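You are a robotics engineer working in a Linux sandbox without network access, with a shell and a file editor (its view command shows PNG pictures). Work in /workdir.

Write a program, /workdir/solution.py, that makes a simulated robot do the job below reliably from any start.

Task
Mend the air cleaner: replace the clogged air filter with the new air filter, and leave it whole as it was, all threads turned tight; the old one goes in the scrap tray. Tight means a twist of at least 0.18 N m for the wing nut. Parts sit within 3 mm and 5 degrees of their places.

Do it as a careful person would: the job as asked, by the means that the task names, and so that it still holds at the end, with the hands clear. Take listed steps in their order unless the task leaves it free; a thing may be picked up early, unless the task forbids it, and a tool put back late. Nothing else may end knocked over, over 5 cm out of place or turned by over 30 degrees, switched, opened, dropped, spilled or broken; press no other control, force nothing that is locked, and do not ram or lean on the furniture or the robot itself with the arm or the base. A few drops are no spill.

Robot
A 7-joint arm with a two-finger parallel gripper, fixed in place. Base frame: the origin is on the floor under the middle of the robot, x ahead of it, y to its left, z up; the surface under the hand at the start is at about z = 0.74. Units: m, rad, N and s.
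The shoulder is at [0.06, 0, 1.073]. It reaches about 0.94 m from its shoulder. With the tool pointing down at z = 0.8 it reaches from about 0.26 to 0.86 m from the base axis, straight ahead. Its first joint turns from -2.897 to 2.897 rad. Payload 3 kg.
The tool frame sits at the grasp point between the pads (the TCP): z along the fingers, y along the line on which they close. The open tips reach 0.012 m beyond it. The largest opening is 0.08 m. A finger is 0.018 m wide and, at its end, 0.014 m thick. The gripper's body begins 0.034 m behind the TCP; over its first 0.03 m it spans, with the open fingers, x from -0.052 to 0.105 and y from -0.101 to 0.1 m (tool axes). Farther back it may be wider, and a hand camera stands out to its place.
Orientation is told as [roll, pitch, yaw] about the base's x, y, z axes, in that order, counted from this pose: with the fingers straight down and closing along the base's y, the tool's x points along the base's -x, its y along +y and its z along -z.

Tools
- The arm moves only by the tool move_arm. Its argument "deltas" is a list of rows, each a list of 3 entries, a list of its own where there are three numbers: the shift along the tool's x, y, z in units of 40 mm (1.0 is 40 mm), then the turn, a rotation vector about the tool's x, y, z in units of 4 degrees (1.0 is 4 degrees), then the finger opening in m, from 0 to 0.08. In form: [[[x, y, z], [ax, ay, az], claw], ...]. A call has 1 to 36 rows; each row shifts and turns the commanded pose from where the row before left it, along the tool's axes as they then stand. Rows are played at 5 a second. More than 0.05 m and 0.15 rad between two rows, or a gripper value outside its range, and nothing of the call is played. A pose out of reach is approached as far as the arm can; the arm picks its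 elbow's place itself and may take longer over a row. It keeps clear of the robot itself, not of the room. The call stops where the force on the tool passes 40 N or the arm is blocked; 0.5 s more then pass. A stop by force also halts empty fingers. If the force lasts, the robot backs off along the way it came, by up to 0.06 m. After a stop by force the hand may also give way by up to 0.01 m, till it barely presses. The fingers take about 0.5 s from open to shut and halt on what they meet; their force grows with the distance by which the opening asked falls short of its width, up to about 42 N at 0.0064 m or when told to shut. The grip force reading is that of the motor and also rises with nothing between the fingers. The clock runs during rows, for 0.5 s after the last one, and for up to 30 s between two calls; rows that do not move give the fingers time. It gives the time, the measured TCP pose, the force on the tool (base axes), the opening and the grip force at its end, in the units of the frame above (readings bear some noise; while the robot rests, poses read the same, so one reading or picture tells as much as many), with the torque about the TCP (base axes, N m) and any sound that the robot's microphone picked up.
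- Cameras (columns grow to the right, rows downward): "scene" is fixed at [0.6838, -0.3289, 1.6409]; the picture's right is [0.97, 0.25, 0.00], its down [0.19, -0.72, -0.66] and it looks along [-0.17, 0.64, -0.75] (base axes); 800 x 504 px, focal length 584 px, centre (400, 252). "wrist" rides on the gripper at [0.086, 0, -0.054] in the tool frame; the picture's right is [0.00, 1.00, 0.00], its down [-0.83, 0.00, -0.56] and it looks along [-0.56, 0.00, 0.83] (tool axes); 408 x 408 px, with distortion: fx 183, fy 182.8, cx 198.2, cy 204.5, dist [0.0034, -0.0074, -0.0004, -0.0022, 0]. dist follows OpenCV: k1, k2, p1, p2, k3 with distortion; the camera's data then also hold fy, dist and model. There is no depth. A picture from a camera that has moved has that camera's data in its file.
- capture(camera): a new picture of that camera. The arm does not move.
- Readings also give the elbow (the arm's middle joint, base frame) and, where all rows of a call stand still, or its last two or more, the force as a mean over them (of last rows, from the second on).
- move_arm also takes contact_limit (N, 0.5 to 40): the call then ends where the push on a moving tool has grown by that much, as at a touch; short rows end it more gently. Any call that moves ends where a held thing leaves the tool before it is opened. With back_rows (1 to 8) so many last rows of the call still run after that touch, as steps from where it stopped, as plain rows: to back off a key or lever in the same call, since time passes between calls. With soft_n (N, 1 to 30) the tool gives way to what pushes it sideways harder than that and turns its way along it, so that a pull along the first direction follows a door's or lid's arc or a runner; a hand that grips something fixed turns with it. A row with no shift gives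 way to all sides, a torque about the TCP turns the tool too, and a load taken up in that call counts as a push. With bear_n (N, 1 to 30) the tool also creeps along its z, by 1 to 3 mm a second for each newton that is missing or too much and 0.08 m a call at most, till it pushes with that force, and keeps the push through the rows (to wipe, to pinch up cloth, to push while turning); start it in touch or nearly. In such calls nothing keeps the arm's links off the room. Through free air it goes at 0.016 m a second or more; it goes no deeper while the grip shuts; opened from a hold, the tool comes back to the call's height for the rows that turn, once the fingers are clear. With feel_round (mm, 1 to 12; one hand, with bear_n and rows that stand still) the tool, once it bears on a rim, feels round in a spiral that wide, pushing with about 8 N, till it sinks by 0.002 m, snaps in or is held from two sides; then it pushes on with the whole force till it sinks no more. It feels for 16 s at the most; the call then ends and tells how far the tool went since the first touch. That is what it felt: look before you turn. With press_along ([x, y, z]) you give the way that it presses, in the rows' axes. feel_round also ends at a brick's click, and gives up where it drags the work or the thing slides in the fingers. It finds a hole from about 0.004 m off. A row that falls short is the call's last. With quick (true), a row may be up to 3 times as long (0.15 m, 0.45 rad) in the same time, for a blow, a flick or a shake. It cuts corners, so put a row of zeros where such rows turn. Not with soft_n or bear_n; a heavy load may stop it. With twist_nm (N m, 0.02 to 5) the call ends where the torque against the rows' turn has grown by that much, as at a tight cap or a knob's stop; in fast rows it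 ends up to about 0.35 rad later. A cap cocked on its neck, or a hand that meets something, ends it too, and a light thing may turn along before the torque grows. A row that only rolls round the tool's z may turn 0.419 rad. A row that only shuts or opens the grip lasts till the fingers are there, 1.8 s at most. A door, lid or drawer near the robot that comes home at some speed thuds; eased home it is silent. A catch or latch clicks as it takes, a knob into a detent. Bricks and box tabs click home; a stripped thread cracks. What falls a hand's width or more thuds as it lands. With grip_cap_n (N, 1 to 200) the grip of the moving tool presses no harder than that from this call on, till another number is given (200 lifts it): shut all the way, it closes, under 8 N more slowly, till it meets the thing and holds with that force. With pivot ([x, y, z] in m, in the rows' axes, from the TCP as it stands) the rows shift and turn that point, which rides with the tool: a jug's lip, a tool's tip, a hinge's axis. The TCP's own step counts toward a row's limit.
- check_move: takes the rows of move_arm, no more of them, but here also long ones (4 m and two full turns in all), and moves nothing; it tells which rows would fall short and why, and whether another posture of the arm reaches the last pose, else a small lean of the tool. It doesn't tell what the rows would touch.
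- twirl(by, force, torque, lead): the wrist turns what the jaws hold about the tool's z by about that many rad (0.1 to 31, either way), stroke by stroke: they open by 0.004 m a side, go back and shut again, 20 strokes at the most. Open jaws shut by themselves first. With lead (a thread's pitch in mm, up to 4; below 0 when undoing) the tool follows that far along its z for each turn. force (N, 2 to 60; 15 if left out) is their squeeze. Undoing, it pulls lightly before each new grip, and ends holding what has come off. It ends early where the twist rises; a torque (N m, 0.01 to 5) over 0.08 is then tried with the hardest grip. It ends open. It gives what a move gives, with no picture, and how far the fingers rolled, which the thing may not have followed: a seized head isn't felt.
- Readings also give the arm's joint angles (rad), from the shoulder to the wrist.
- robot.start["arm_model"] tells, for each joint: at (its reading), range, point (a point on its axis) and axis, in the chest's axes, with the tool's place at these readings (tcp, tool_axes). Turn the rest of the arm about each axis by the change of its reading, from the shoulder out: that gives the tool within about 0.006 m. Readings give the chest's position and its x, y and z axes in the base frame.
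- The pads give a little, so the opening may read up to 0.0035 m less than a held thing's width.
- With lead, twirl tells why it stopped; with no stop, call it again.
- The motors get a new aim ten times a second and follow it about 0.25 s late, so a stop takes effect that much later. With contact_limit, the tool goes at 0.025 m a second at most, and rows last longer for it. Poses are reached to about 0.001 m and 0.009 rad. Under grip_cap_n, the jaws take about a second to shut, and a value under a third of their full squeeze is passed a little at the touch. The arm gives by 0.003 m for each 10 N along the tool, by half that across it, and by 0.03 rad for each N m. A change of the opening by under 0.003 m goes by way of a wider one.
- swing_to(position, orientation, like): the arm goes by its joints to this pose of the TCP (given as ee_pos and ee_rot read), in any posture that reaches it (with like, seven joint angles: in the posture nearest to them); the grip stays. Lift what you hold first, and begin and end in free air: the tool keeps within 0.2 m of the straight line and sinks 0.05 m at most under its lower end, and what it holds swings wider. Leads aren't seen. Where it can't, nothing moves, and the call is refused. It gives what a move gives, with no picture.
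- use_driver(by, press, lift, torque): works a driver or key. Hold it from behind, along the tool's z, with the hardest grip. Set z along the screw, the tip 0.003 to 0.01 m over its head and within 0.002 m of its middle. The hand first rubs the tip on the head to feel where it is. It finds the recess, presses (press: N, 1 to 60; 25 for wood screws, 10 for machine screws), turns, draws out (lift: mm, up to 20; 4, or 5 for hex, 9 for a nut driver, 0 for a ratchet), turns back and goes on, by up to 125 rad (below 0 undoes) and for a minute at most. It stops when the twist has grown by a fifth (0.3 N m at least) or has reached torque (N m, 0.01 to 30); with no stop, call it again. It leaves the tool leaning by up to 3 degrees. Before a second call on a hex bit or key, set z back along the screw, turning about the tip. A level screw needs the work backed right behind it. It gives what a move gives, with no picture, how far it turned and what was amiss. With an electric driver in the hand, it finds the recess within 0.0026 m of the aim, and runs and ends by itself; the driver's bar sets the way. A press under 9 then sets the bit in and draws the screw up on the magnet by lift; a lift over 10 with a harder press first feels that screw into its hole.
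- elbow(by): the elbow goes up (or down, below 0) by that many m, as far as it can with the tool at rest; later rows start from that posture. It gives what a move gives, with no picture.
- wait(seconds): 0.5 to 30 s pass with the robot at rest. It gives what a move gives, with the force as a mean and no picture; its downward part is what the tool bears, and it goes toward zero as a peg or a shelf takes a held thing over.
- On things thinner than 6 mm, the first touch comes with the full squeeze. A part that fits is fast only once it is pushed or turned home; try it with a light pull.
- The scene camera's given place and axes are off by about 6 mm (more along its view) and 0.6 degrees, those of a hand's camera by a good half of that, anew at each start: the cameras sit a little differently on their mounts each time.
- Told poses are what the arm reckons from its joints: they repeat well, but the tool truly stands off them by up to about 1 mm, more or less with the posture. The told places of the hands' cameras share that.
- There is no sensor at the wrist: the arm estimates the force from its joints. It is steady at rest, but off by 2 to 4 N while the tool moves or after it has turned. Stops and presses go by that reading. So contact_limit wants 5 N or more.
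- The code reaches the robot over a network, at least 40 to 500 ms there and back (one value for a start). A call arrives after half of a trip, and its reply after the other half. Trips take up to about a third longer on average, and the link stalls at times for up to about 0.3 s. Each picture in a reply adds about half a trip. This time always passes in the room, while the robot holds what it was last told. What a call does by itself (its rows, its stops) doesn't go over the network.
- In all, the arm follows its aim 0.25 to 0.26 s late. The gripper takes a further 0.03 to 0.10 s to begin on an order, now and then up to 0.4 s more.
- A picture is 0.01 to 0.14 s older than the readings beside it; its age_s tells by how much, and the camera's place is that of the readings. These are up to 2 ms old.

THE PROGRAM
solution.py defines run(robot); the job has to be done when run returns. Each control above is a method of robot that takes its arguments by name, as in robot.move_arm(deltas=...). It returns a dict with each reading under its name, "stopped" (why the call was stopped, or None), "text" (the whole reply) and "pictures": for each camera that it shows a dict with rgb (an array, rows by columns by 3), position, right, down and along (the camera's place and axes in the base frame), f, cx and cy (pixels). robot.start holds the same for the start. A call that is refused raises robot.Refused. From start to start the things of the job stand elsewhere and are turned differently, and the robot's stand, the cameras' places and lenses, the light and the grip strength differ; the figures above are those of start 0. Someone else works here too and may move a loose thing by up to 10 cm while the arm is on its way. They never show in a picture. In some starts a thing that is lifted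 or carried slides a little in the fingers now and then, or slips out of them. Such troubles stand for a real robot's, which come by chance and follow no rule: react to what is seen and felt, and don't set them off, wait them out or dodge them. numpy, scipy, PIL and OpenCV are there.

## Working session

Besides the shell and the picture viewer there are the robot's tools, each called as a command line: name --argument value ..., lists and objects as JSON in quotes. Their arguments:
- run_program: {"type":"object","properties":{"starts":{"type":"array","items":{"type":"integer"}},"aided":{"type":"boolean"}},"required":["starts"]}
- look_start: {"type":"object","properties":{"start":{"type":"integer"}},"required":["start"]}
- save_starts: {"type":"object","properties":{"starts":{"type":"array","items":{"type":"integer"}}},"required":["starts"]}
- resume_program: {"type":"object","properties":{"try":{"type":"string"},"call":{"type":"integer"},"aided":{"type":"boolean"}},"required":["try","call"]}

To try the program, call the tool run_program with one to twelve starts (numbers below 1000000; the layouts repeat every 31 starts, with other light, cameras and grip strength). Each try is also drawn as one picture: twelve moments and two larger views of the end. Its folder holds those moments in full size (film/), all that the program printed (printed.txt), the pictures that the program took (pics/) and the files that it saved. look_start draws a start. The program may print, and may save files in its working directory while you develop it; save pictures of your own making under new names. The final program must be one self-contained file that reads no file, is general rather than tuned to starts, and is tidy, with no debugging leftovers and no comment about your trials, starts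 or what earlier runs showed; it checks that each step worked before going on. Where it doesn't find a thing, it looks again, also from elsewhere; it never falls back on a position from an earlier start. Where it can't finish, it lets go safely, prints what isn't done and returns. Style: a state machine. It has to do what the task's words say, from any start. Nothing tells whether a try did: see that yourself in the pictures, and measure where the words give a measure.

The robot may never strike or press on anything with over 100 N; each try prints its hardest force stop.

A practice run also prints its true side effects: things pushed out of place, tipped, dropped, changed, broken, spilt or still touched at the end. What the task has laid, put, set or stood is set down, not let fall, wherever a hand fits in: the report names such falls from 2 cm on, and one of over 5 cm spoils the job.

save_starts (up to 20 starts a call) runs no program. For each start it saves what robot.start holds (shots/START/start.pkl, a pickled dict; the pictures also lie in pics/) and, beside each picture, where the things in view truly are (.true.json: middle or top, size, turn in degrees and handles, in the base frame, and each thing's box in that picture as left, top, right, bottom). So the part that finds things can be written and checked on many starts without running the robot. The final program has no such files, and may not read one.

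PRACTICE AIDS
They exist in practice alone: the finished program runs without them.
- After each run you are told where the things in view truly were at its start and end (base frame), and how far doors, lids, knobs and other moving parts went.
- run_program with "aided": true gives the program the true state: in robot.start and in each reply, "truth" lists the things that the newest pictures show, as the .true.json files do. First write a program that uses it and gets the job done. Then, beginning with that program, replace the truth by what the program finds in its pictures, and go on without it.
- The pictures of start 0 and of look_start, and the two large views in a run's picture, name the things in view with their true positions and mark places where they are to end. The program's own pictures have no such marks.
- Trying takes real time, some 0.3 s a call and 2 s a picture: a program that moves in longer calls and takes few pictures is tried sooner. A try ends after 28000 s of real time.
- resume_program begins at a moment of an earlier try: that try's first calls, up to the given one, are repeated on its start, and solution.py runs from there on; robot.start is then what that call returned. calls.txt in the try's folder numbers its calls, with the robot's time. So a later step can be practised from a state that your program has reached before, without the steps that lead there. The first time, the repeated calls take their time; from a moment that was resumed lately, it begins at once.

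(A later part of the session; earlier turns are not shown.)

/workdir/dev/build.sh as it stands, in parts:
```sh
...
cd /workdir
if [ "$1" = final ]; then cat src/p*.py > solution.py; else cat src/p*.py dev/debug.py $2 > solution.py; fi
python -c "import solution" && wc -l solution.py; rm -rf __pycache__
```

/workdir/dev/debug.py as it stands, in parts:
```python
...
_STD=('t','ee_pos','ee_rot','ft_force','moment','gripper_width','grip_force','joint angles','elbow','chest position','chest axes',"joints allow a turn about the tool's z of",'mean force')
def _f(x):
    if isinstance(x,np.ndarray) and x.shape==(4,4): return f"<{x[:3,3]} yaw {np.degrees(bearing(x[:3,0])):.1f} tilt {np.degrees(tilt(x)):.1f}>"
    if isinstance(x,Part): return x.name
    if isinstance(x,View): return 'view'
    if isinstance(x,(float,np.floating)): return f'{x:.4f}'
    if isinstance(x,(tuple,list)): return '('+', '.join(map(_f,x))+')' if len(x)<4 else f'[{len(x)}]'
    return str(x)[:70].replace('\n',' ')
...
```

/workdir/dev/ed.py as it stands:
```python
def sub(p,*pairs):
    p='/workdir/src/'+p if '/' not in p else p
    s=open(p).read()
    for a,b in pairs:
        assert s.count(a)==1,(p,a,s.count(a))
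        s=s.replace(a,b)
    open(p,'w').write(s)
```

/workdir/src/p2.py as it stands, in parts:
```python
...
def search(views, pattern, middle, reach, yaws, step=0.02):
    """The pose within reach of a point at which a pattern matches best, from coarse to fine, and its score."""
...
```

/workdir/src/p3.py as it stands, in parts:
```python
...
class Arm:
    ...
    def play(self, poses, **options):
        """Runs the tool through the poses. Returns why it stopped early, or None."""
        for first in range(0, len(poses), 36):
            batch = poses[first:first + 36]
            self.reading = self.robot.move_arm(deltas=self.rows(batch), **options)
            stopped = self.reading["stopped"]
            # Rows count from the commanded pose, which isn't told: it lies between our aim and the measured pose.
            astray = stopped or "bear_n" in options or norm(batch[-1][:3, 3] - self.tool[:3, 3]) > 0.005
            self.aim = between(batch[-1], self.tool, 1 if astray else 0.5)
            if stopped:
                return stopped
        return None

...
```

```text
   #366 t550 r3  [0.6549, 0.248, 0.9577] [0.0, -0.002, 0.787] F [0.7, 1.7, -2.4] Mz 0.03 w 0.08 q7 -0.202
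   #367 pic wrist air:[0.612, 0.205, 0.854]y-40.0t0 wing:[0.76, 0.017, 0.75]y47.0t0 clogged:[0.533, 0.17, 0.77]y-45.0t0 scrap:[0.545, 0.186, 0.756]y90.0t0
 search(WINGS_ON_COVER_PATTERN) -> (<[0.614  0.2072 0.897 ] yaw 43.4 tilt 0.0>, 0.1162)  [0.0s]
 find_fitted(wing nut) -> None  [0.0s]
 search(NUT_ON_BENCH_PATTERN) -> (<[0.7012 0.028  0.74  ] yaw 8.0 tilt 0.0>, 0.0222)  [0.0s]
 find_loose(wing nut) -> None  [0.1s]
While trying to start the wing nut on its thread: the wing nut can't be found.
   #368 t551 r1  [0.6549, 0.248, 0.9577] [0.0, -0.002, 0.787] F [0.6, 1.7, -2.6] Mz -0.02 w 0.08 q7 -0.202
   #369 t552 r2  [0.654, 0.2477, 1.0176] [0.0, -0.002, 0.787] F [-0.7, 1.0, -3.4] Mz 0.04 w 0.08 q7 -0.237
Not done: start the wing nut on its thread; tighten the wing nut; check the finished work.

start 23: the program ran to its end; ended at 605 s after 340 calls; force stops 0; side effects: none; picture: runs/010_start23/film.png
truly, at the start (base frame, m): new air filter middle [0.354, -0.455, 0.766], turned 141.0 degrees; air cleaner cover middle [0.312, -0.506, 0.853], turned -135.0 degrees; wing nut middle [0.312, -0.506, 0.902], turned -135.0 degrees; scrap top [0.235, -0.567, 0.744], turned 61.0 degrees
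truly, at the end (base frame, m): air cleaner cover middle [0.313, -0.506, 0.853], turned -136.0 degrees; wing nut middle [0.312, -0.506, 0.902], turned -27.0 degrees; clogged air filter middle [0.226, -0.558, 0.77], turned -90.0 degrees; scrap tray middle [0.235, -0.567, 0.756], turned 61.0 degrees
N) -> (<[ 0.3102 -0.5048  0.892 ] yaw 152.6 tilt 0.0>, 0.9838)  [0.0s]
 find_fitted(wing nut) -> <[ 0.311  -0.5055  0.892 ] yaw 152.6 tilt 0.0>  [0.0s]
   #328 t584 r5  [0.3106, -0.5056, 0.9368] [0.002, 0.003, -0.476] F [1.4, 0.0, -1.9] Mz -0.24 w 0.0496 q7 -0.733
   #329 t587 r8 {'contact_limit': 5.5} [0.311, -0.5055, 0.9077] [0.002, 0.003, -0.476] F [-0.2, -0.7, 1.5] Mz 0.28 w 0.0496 q7 -0.756
   #330 t588 r1 {'grip_cap_n': 200} [0.3111, -0.5053, 0.9079] [-0.004, 0.002, -0.476] F [-1.2, 1.8, 1.8] Mz 0.19 w 0.0124 q7 -0.752
   #331 t589 r5 {'twist_nm': 0.4} [0.3109, -0.5051, 0.9078] [0.0, 0.002, -0.586] F [-1.0, 0.0, -0.7] Mz 0.22 w 0.0128 q7 -0.649 stopped in row 2: the torque grew by the amount asked; the commanded pose is now the measured one
   #332 t590 r1  [0.3109, -0.5051, 0.9078] [0.0, 0.002, -0.597] F [0.3, 0.0, 0.3] Mz -0.1 w 0.0496 q7 -0.641
   #333 t592 r0 {'seconds': 0.5} [0.3109, -0.5051, 0.9078] [0.0, 0.002, -0.597] F [0.1, -0.1, 0.2] Mz -0.1 w 0.0496 q7 -0.641
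The wing nut held a twist of 0.32 N m.
   #334 t593 r2  [0.3114, -0.505, 0.9478] [-0.002, 0.002, -0.597] F [0.9, -0.7, -2.2] Mz -0.3 w 0.0496 q7 -0.604
 tighten_nut() -> State.INSPECT ========= [0.1s]
   #335 t596 r8  [0.2611, -0.4554, 1.0999] [0.002, -0.004, -0.786] F [0.9, 0.2, -1.0] Mz 0.05 w 0.0496 q7 -0.298
   #336 pic wrist new:[0.313, -0.506, 0.841]y171.0t0 air:[0.313, -0.506, 0.853]y-136.0t0 wing:[0.312, -0.506, 0.902]y-27.0t0 clogged:[0.226, -0.558, 0.77]y-90.0t0 scrap:[0.235, -0.567, 0.756]y61.0t0
 search(TRAY_PATTERN) -> (<[ 0.2344 -0.5655  0.74  ] yaw 61.4 tilt 0.0>, 0.6061)  [0.4s]
   #337 t600 r12  [0.2675, -0.6004, 0.8999] [0.0, 0.0, -0.786] F [0.1, 0.1, -0.6] Mz -0.05 w 0.0496 q7 -0.649
   #338 pic wrist new:[0.313, -0.506, 0.841]y171.0t0 air:[0.313, -0.506, 0.853]y-136.0t0 wing:[0.312, -0.506, 0.902]y-27.0t0 clogged:[0.226, -0.558, 0.77]y-90.0t0 scrap:[0.235, -0.567, 0.756]y61.0t0
 find_fitted(clogged filter) -> None  [0.0s]
 find_loose(clogged filter) -> <[ 0.225 -0.558  0.744] yaw -1.0 tilt 0.0>  [0.1s]
   #339 t604 r12  [0.2617, -0.4554, 1.0997] [-0.004, 0.0, -0.784] F [1.3, -1.0, -2.5] Mz -0.16 w 0.0496 q7 -0.29
   #340 pic wrist new:[0.313, -0.506, 0.841]y171.0t0 air:[0.313, -0.506, 0.853]y-136.0t0 wing:[0.312, -0.506, 0.902]y-27.0t0 clogged:[0.226, -0.558, 0.77]y-90.0t0 scrap:[0.235, -0.567, 0.756]y61.0t0
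 search(TRAY_PATTERN) -> (<[ 0.2344 -0.5655  0.74  ] yaw 61.4 tilt 0.0>, 0.6056)  [0.4s]
 inspect() -> State.DONE ========= [1.0s]
The air cleaner is mended.
```

```bash
cd /workdir && for s in 1 2 4 5 6 7 8 9 10 20 21 23; do echo "== $s"; grep -E '^While' runs/010_start$s/printed.txt | uniq -c | cut -c1-200; grep -ohE '(sound|heard|thud|left the|slid)[^;]*' runs/010_start$s/printed.txt | sort | uniq -c | cut -c1-150; done; for s in 4 7; do grep -B7 -A4 -E '^While' runs/010_start$s/printed.txt | cut -c1-260; done
```

```text
== 1
      7 While trying to tighten the wing nut: the wing nut is not tight yet.
== 2
      5 While trying to tighten the wing nut: the wing nut is not tight yet.
== 4
      1 While trying to take off the wing nut: the arm stopped: stopped in row 16: the held thing left the tool; the commanded pose is now the measured one.
      1 heard: thud stopped in row 16: the held thing left the tool
      1 left the tool
== 5
      6 While trying to take off the wing nut: the arm fell short of its goal.
      8 While trying to take off the cover: the arm fell short of its goal.
== 6
      1 While trying to tighten the wing nut: the wing nut is not tight yet.
== 7
      1 While trying to take off the wing nut: the wing nut has slipped out.
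      1 heard: thud
== 8
      1 While trying to fit the new filter: the new filter is no longer where it was.
      8 While trying to tighten the wing nut: the wing nut is not tight yet.
== 9
      1 While trying to fit the cover: the cover is no longer where it was.
      5 While trying to tighten the wing nut: the wing nut is not tight yet.
== 10
      1 While trying to fit the cover: the cover doesn't go down the stud.
      8 While trying to tighten the wing nut: the wing nut is not tight yet.
== 20
      1 While trying to fit the new filter: the arm stopped: stopped in row 1: the held thing left the tool; the commanded pose is now the measured one.
      1 While trying to fit the new filter: the new filter is no longer where it was.
      1 While trying to fit the cover: the arm stopped: stopped in row 8: the held thing left the tool; the commanded pose is now the measured one.
      5 While trying to tighten the wing nut: the wing nut is not tight yet.
      4 left the tool
== 21
      1 While trying to put the clogged filter in the scrap tray: the arm stopped: stopped in row 7: the held thing left the tool; the commanded pose is now the measured one.
      1 While trying to start the wing nut on its thread: the fingers have not closed on the wing nut.
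      7 While trying to start the wing nut on its thread: the wing nut can't be found.
      2 left the tool
== 23
      1 While trying to fit the new filter: the new filter is no longer where it was.
      1 While trying to fit the cover: the arm stopped: stopped in row 2: the held thing left the tool; the commanded pose is now the measured one.
      5 While trying to tighten the wing nut: the wing nut is not tight yet.
      2 left the tool
   #105 t161 r8  [0.6111, 0.2055, 0.9148] [-0.005, -0.002, 2.349] F [-0.5, 6.4, 0.1] Mz -0.19 w 0.0125 q7 -1.897
   #106 t162 r1  [0.6102, 0.2041, 0.9171] [-0.004, -0.003, 2.346] F [-3.1, 3.9, -0.1] Mz -0.24 w 0.0125 q7 -1.897
   #107 t164 r4 {'contact_limit': 8} [0.6106, 0.205, 0.9271] [-0.003, -0.002, 2.353] F [0.6, -0.6, -0.2] Mz -0.1 w 0.0125 q7 -1.908
   #108 t165 r1  [0.61, 0.2054, 0.9364] [-0.003, -0.002, 2.355] F [0.3, -0.7, 0.2] Mz -0.03 w 0.0125 q7 -1.911
 lift(wing nut, 0.0100) -> None <[ 0.     -0.      0.0163] yaw 180.0 tilt 180.0> [0.0s]
 choose([128], 0.0285) -> <[0.4985 0.3759 0.7563] yaw -135.3 tilt 180.0>  [0.0s]
   #109 t168 r16  [0.5211, 0.397, 0.9169] [-0.002, 0.012, 0.776] F [1.1, -2.0, -1.9] Mz 0.22 w 0.0 q7 -0.002 heard: thud stopped in row 16: the held thing left the tool; the commanded pose is now the measured one
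While trying to take off the wing nut: the arm stopped: stopped in row 16: the held thing left the tool; the commanded pose is now the measured one.
   #110 t169 r1  [0.5217, 0.3971, 0.9191] [-0.003, 0.007, 0.777] F [1.2, -1.4, -0.3] Mz 0.16 w 0.016 q7 -0.003
   #111 t170 r2  [0.521, 0.3972, 0.979] [-0.002, 0.009, 0.777] F [1.2, -2.1, -0.6] Mz 0.02 w 0.016 q7 -0.019
   #112 t174 r12  [0.5607, 0.1556, 1.1] [0.0, -0.005, 0.78] F [2.3, -2.1, 0.8] Mz 0.08 w 0.016 q7 -0.48
   #113 pic wrist new:[0.431, 0.242, 0.766]y-98.0t0 air:[0.612, 0.206, 0.853]y-45.0t0 wing:[0.544, 0.346, 0.75]y68.0t0 scrap:[0.585, 0.147, 0.756]y138.0t0
   #108 t157 r1  [0.5047, 0.311, 0.9355] [0.003, -0.005, 2.37] F [0.4, -0.7, -0.9] Mz 0.04 w 0.0122 q7 -1.6
 lift(wing nut, 0.0100) -> None <[ 0.0008 -0.      0.0151] yaw 180.0 tilt 179.9> [0.0s]
 choose([128], 0.0285) -> <[0.4351 0.1845 0.7551] yaw -134.9 tilt 179.9>  [0.0s]
   #109 t161 r16  [0.4564, 0.2061, 0.8648] [-0.003, -0.004, 0.792] F [1.0, 1.2, -1.3] Mz 0.34 w 0.0122 q7 -0.194
   #110 pic wrist new:[0.289, 0.531, 0.766]y15.0t0 air:[0.506, 0.312, 0.853]y-45.0t0 wing:[0.455, 0.205, 0.86]y45.0t0 scrap:[0.707, 0.146, 0.756]y-45.0t0
 check_hold() -> None <[ 0.0008 -0.      0.0151] yaw 180.0 tilt 179.9> [0.0s]
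   #111 t163 r5  [0.4354, 0.1852, 0.785] [-0.005, -0.002, 0.785] F [0.5, 0.4, -1.7] Mz 0.1 w 0.0 q7 0.086 heard: thud
While trying to take off the wing nut: the wing nut has slipped out.
   #112 t164 r1  [0.4354, 0.1849, 0.7851] [-0.004, -0.003, 0.784] F [0.8, 0.2, -1.1] Mz 0.17 w 0.0158 q7 0.084
   #113 t165 r2  [0.4352, 0.1847, 0.8446] [-0.004, -0.003, 0.784] F [1.0, -0.2, -1.2] Mz -0.03 w 0.0158 q7 -0.169
   #114 t168 r12  [0.4559, 0.2619, 1.1005] [0.002, 0.001, 0.784] F [1.4, 0.3, -1.9] Mz 0.15 w 0.0158 q7 -0.377
   #115 pic wrist new:[0.289, 0.531, 0.766]y15.0t0 air:[0.506, 0.312, 0.853]y-45.0t0 wing:[0.43, 0.181, 0.75]y45.0t0 scrap:[0.707, 0.146, 0.756]y-45.0t0
```

```bash
cd /workdir && cat > dev/ev.py <<'E'
import pickle,sys,numpy as np
from scipy.spatial.transform import Rotation
np.set_printoptions(precision=3,suppress=True)
N={'new air filter':'new','air cleaner cover':'cover','wing nut':'nut','clogged air filter':'old','scrap tray':'tray'}
for name in sys.argv[1:]:
    L=pickle.load(open(f'/workdir/runs/{name}/log.pkl','rb')); last={}; print('==',name); out=[]
    for i,(n,k,o) in enumerate(L):
        if 'ee_pos' in o:
            r=o
            h=[l for l in o.get('text','').split('\n') if l.startswith('heard') or 'left the tool' in l or 'out of reach' in l or 'blocked' in l or 'passed' in l]
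            if h: out.append(f"\n  #{i} !! {o['ee_pos']} w{o['gripper_width']} {' '.join(x[:45] for x in h)}\n  ")
        for t in o.get('truth',[]) if n in('capture','start') else []:
            if t['name'] not in N: continue
            c=np.array(t['centre']); nm=N[t['name']]
            R=Rotation.from_euler('xyz',r['ee_rot']).as_matrix()@np.diag([-1,1,-1]); q=R.T@(c-r['ee_pos'])
            held=np.linalg.norm(q)<0.06 and r['grip_force']>5
            key=(held,q if held else c,t['tilt'])
            if nm not in last or last[nm][0]!=held or np.linalg.norm(last[nm][1]-key[1])>(0.0017 if held else 0.003) or abs(last[nm][2]-key[2])>1:
                if nm in last or held: out.append(f"#{i} {nm} {'HELD '+str((q*1000).round()) if held else c} t{t['tilt']};")
                last[nm]=key
    print('  ',*out)
E
python dev/ev.py 010_start{8,9,10,20,21,23}; grep -B9 -A1 "doesn't go down" runs/010_start10/printed.txt | cut -c1-420
```

```text
 check_hold() -> None <[0.0018 0.     0.0735] yaw -180.0 tilt 174.5> [0.1s]
   #184 t285 r1  [0.5724, -0.2373, 0.9819] [0.0, -0.096, -0.002] F [0.2, 0.2, -1.5] Mz 0.01 w 0.0453 q7 -0.272
   #185 t292 r34 {'contact_limit': 5.5} [0.572, -0.2375, 0.9028] [0.0, -0.096, -0.002] F [0.6, -0.7, 1.1] Mz 0.05 w 0.0453 q7 -0.133 stopped in row 30: the force on the tool changed by as much as was asked; the commanded pose now lies on the row's line, as far along as the tool got
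   #186 t293 r7 {'contact_limit': 5.5} [0.5727, -0.2379, 0.9023] [0.0, -0.096, -0.002] F [0.9, 0.4, 1.2] Mz -0.06 w 0.0453 q7 -0.133 stopped in row 3: the force on the tool changed by as much as was asked; the commanded pose now lies on the row's line, as far along as the tool got
 lower(<[ 0.5722 -0.2369  0.8884] yaw -180.0 tilt 174.5>) -> 0.0139  [0.0s]
   #187 t298 r2 {'bear_n': 6, 'feel_round': 4} [0.5771, -0.2365, 0.8919] [0.0, -0.096, -0.002] F [-0.9, -0.1, 0.2] Mz 0.02 w 0.0453 q7 -0.108 the tool went since the first touch: [0.0043, 0.0011, -0.0104] stopped in row 2: it sank and bears again, or is held from two sides; the commanded pose is now the measured one
   #188 t299 r4 {'contact_limit': 5.5} [0.5771, -0.2365, 0.8919] [0.0, -0.096, -0.002] F [-0.6, 0.3, 1.4] Mz -0.02 w 0.0453 q7 -0.11 stopped in row 3: the force on the tool changed by as much as was asked; the commanded pose now lies on the row's line, as far along as the tool got
   #189 t300 r4 {'contact_limit': 5.5} [0.577, -0.2365, 0.8919] [0.0, -0.096, -0.002] F [-0.2, 0.3, 0.1] Mz -0.01 w 0.0453 q7 -0.11 stopped in row 2: the force on the tool changed by as much as was asked; the commanded pose now lies on the row's line, as far along as the tool got
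 lower(<[ 0.5771 -0.2365  0.8884] yaw 179.9 tilt 174.5>) -> 0.0035  [0.0s]
While trying to fit the cover: the cover doesn't go down the stud.
 choose([128], 0.0615) -> <[ 0.5124 -0.337   0.8134] yaw -180.0 tilt 174.5>  [0.0s]Traceback (most recent call last):
  File "/workdir/dev/ev.py", line 6, in <module>
    L=pickle.load(open(f'/workdir/runs/{name}/log.pkl','rb')); last={}; print('==',name); out=[]
                  ~~~~^^^^^^^^^^^^^^^^^^^^^^^^^^^^^^^^^^^^^^
FileNotFoundError: [Errno 2] No such file or directory: '/workdir/runs/010_start8/log.pkl'
```

```bash
cd /workdir && ls -la runs/010_start8 runs/010_start4 | head -30; ls runs/010*/log.pkl; tail -8 solution.py
```

```text
runs/010_start4:
total 1516
drwxr-xr-x  4 agent agent    4096 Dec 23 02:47 .
drwxr-xr-x 27 agent agent    4096 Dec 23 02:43 ..
-rw-r--r--  1 agent agent    2224 Jan  1  1970 calls.txt
drwxr-xr-x  2 agent agent    4096 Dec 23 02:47 film
-rw-r--r--  1 agent agent 1451393 Jan  1  1970 film.png
drwxr-xr-x  2 agent agent    4096 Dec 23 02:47 pics
-rw-r--r--  1 agent agent   18560 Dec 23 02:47 printed.txt
-rw-r--r--  1 agent agent   54327 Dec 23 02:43 solution.py

runs/010_start8:
total 1464
drwxr-xr-x  4 agent agent    4096 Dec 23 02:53 .
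drwxr-xr-x 27 agent agent    4096 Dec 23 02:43 ..
-rw-r--r--  1 agent agent    6791 Jan  1  1970 calls.txt
drwxr-xr-x  2 agent agent    4096 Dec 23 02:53 film
-rw-r--r--  1 agent agent 1360859 Jan  1  1970 film.png
drwxr-xr-x  2 agent agent    4096 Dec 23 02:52 pics
-rw-r--r--  1 agent agent   51513 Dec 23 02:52 printed.txt
-rw-r--r--  1 agent agent   54327 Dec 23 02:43 solution.py
def run(robot):
    spy=_Spy(robot)
    try: _run(spy)
    except Exception: print('CRASH',_tb.format_exc())
    if hasattr(robot,'replay'): return
    for _,_,o in spy.log:
        if 'pictures' in o: o['pictures']={c:{k:v for k,v in p.items() if k!='rgb'} for c,p in o['pictures'].items()}
    _pk.dump(spy.log,open('log.pkl','wb'))ls: cannot access 'runs/010*/log.pkl': No such file or directory
```

```bash
cd /workdir && python - <<'E'
import sys; sys.path.insert(0,'dev')
from ed import sub
s=open('dev/debug.py').read()
s=s.replace("hasattr(robot,'replay')","'replay' in type(robot).__dict__")
s=s.replace("print(","_pr(")
s=s.replace("def _f(x):","""import builtins as _b, io as _io
_out=_io.StringIO()
def _pr(*a): _b.print(*a,file=_out)
def print(*a): _b.print(*a); _pr(*a)
def _f(x):""")
s=s.replace("except Exception: _pr('CRASH',_tb.format_exc())","except Exception: _pr(_tb.format_exc()); print('CRASH',_tb.format_exc()[-300:])\n    open('trace.txt','w').write(_out.getvalue())")
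open('dev/debug.py','w').write(s)
import re,glob,json,pickle
NM={'new':'new air filter','air':'air cleaner cover','wing':'wing nut','clogged':'clogged air filter','scrap':'scrap tray'}
for d in glob.glob('runs/010_*')+glob.glob('runs/009_*'):
    n=int(d.split('start')[1]); st=pickle.load(open(f'shots/{n}/start.pkl','rb'))
    files={c:iter(sorted(glob.glob(f'{d}/pics/*_{c}.json'))) for c in ('scene','wrist')}
    st['pictures']={c:json.load(open(next(files[c]))) for c in files}
    L=[('start',{},st)]
    for l in open(d+'/printed.txt'):
        if not l.startswith('   #'): continue
        if ' pic ' in l:
            c=l.split()[2]
            tr=[dict(name=NM.get(a,a),centre=eval(b),yaw=float(y),tilt=float(t)) for a,b,y,t in re.findall(r'(\w+):(\[[^\]]*\])y([-\d.]+)t([\d.]+)',l)]
            L.append(('capture',{'camera':c},{'pictures':{c:json.load(open(next(files[c])))},'truth':tr}))
        else:
            m=re.search(r'(\[[^\]]*\]) (\[[^\]]*\]) F (\[[^\]]*\]) Mz (\S+) w (\S+) q7 (\S+)(.*)',l)
            w=float(m[5])
            L.append(('move_arm',{},dict(ee_pos=eval(m[1]),ee_rot=eval(m[2]),ft_force=eval(m[3]),moment=[0,0,float(m[4])],gripper_width=w,grip_force=20 if min(abs(w-x) for x in (.0125,.0455,.0555))<.002 else 0,text=m[7].strip())))
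    pickle.dump(L,open(d+'/log.pkl','wb'))
E
python dev/ev.py 010_start{8,9,10,20,21,23}
```

```text
== 010_start8
   #105 nut HELD [-0. -0.  5.] t0.0; #112 nut [0.225 0.438 0.75 ] t0.0; #122 cover HELD [-0.  0. 35.] t0.0; #130 cover [0.086 0.459 0.778] t0.0; #142 old HELD [-1.  0. 26.] t0.0; #148 old [0.445 0.607 0.77 ] t0.0; #154 new [0.102 0.533 0.766] t0.0; #165 new HELD [-0. -0. 27.] t0.0; #172 new [0.186 0.578 0.841] t0.0; #182 cover HELD [ 0.  0. 35.] t0.0; #188 cover [0.187 0.579 0.854] t0.0; #217 nut [0.187 0.578 0.907] t0.0; #268 nut [0.187 0.578 0.902] t0.0;
== 010_start9
   #112 nut HELD [-1.  0.  5.] t0.0; #119 nut [0.226 0.389 0.75 ] t0.0; #129 cover HELD [ 1. -1. 36.] t1.0; #137 cover [0.107 0.389 0.778] t0.0; #149 old HELD [ 1. -0. 27.] t0.0; #155 old [0.447 0.556 0.77 ] t0.0; #167 new HELD [ 0. -1. 28.] t0.0; #173 new [0.187 0.529 0.841] t0.0; #177 cover [0.064 0.349 0.779] t0.0; #181 cover [0.049 0.335 0.778] t0.0; #188 cover HELD [-0.  0. 36.] t0.0; #194 cover [0.186 0.528 0.854] t0.0; #225 nut [0.187 0.528 0.907] t0.0; #282 nut [0.187 0.528 0.902] t0.0;
== 010_start10
   #109 nut HELD [ 0. -1.  5.] t0.0; #116 nut [ 0.437 -0.278  0.75 ] t0.0; #126 cover HELD [-1. -0. 35.] t0.0; #134 cover [ 0.437 -0.118  0.778] t0.0; #146 old HELD [-0. -0. 28.] t0.0; #152 old [ 0.604 -0.499  0.77 ] t0.0; #165 new HELD [ 0. -1. 28.] t1.0; #173 new [ 0.578 -0.238  0.841] t0.0; #183 cover HELD [ 0. -1. 35.] t0.0; #191 cover HELD [ 1.  0. 35.] t5.0; #201 cover [ 0.518 -0.338  0.778] t0.0; #208 cover HELD [-1. -0. 35.] t1.0; #218 cover [ 0.578 -0.237  0.854] t0.0; #242 nut [ 0.578 -0.237  0.908] t0.0; #287 nut [ 0.578 -0.237  0.905] t0.0; #329 nut [ 0.578 -0.237  0.902] t0.0;
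== 010_start20
   #111 nut HELD [ 1. -1. 12.] t1.0; #119 nut [0.078 0.518 0.75 ] t0.0; #129 cover HELD [-0. -0. 36.] t0.0; #137 cover [0.477 0.598 0.778] t0.0; #149 old HELD [ 0. -0. 28.] t0.0; #155 old [0.272 0.587 0.77 ] t0.0; 
  #165 !! [0.1086, 0.648, 0.8155] w0.0 stopped in row 1: the held thing left the too
   #173 new [0.14  0.589 0.766] t0.0; #184 new HELD [-1. -0. 27.] t0.0; #191 new [0.238 0.677 0.841] t0.0; 
  #200 !! [0.4428, 0.6108, 0.9897] w0.0 stopped in row 8: the held thing left the too
   #204 cover [0.472 0.604 0.778] t0.0; #215 cover HELD [-0. -0. 36.] t0.0; #221 cover [0.238 0.677 0.854] t0.0; #247 nut [0.237 0.678 0.907] t0.0; #302 nut [0.237 0.678 0.902] t0.0;
== 010_start21
   #106 nut HELD [ 2. -0.  6.] t0.0; #113 nut [0.71  0.049 0.75 ] t0.0; #123 cover HELD [-0. -0. 35.] t0.0; #131 cover [0.499 0.375 0.778] t0.0; 
  #141 !! [0.6119, 0.2047, 0.9696] w0.0035 stopped in row 7: the held thing left the too
   #145 old [0.611 0.208 0.879] t13.0; #158 old HELD [-1.  0. 27.] t0.0; #164 old [0.533 0.17  0.77 ] t0.0; #175 new HELD [-0. -0. 28.] t0.0; #183 new [0.611 0.205 0.841] t0.0; #192 cover HELD [ 0.  0. 37.] t0.0; #200 cover [0.612 0.205 0.854] t0.0; #204 nut [0.76  0.017 0.75 ] t0.0;
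== 010_start23
   #108 nut HELD [1. 1. 5.] t0.0; #115 nut [ 0.253 -0.364  0.75 ] t0.0; #125 cover HELD [-0. -0. 35.] t0.0; #133 cover [ 0.381 -0.321  0.778] t0.0; #145 old HELD [-0.  1. 27.] t0.0; #151 old [ 0.226 -0.558  0.77 ] t0.0; #157 new [ 0.354 -0.401  0.766] t0.0; #168 new HELD [ 2.  1. 28.] t6.0; #174 new [ 0.313 -0.506  0.841] t0.0; 
  #182 !! [0.3793, -0.3208, 0.8332] w0.0044 stopped in row 2: the held thing left the too
   #196 cover HELD [-0.  1. 35.] t0.0; #202 cover [ 0.313 -0.506  0.854] t0.0; #229 nut [ 0.312 -0.506  0.907] t0.0; #287 nut [ 0.312 -0.506  0.902] t0.0;
```

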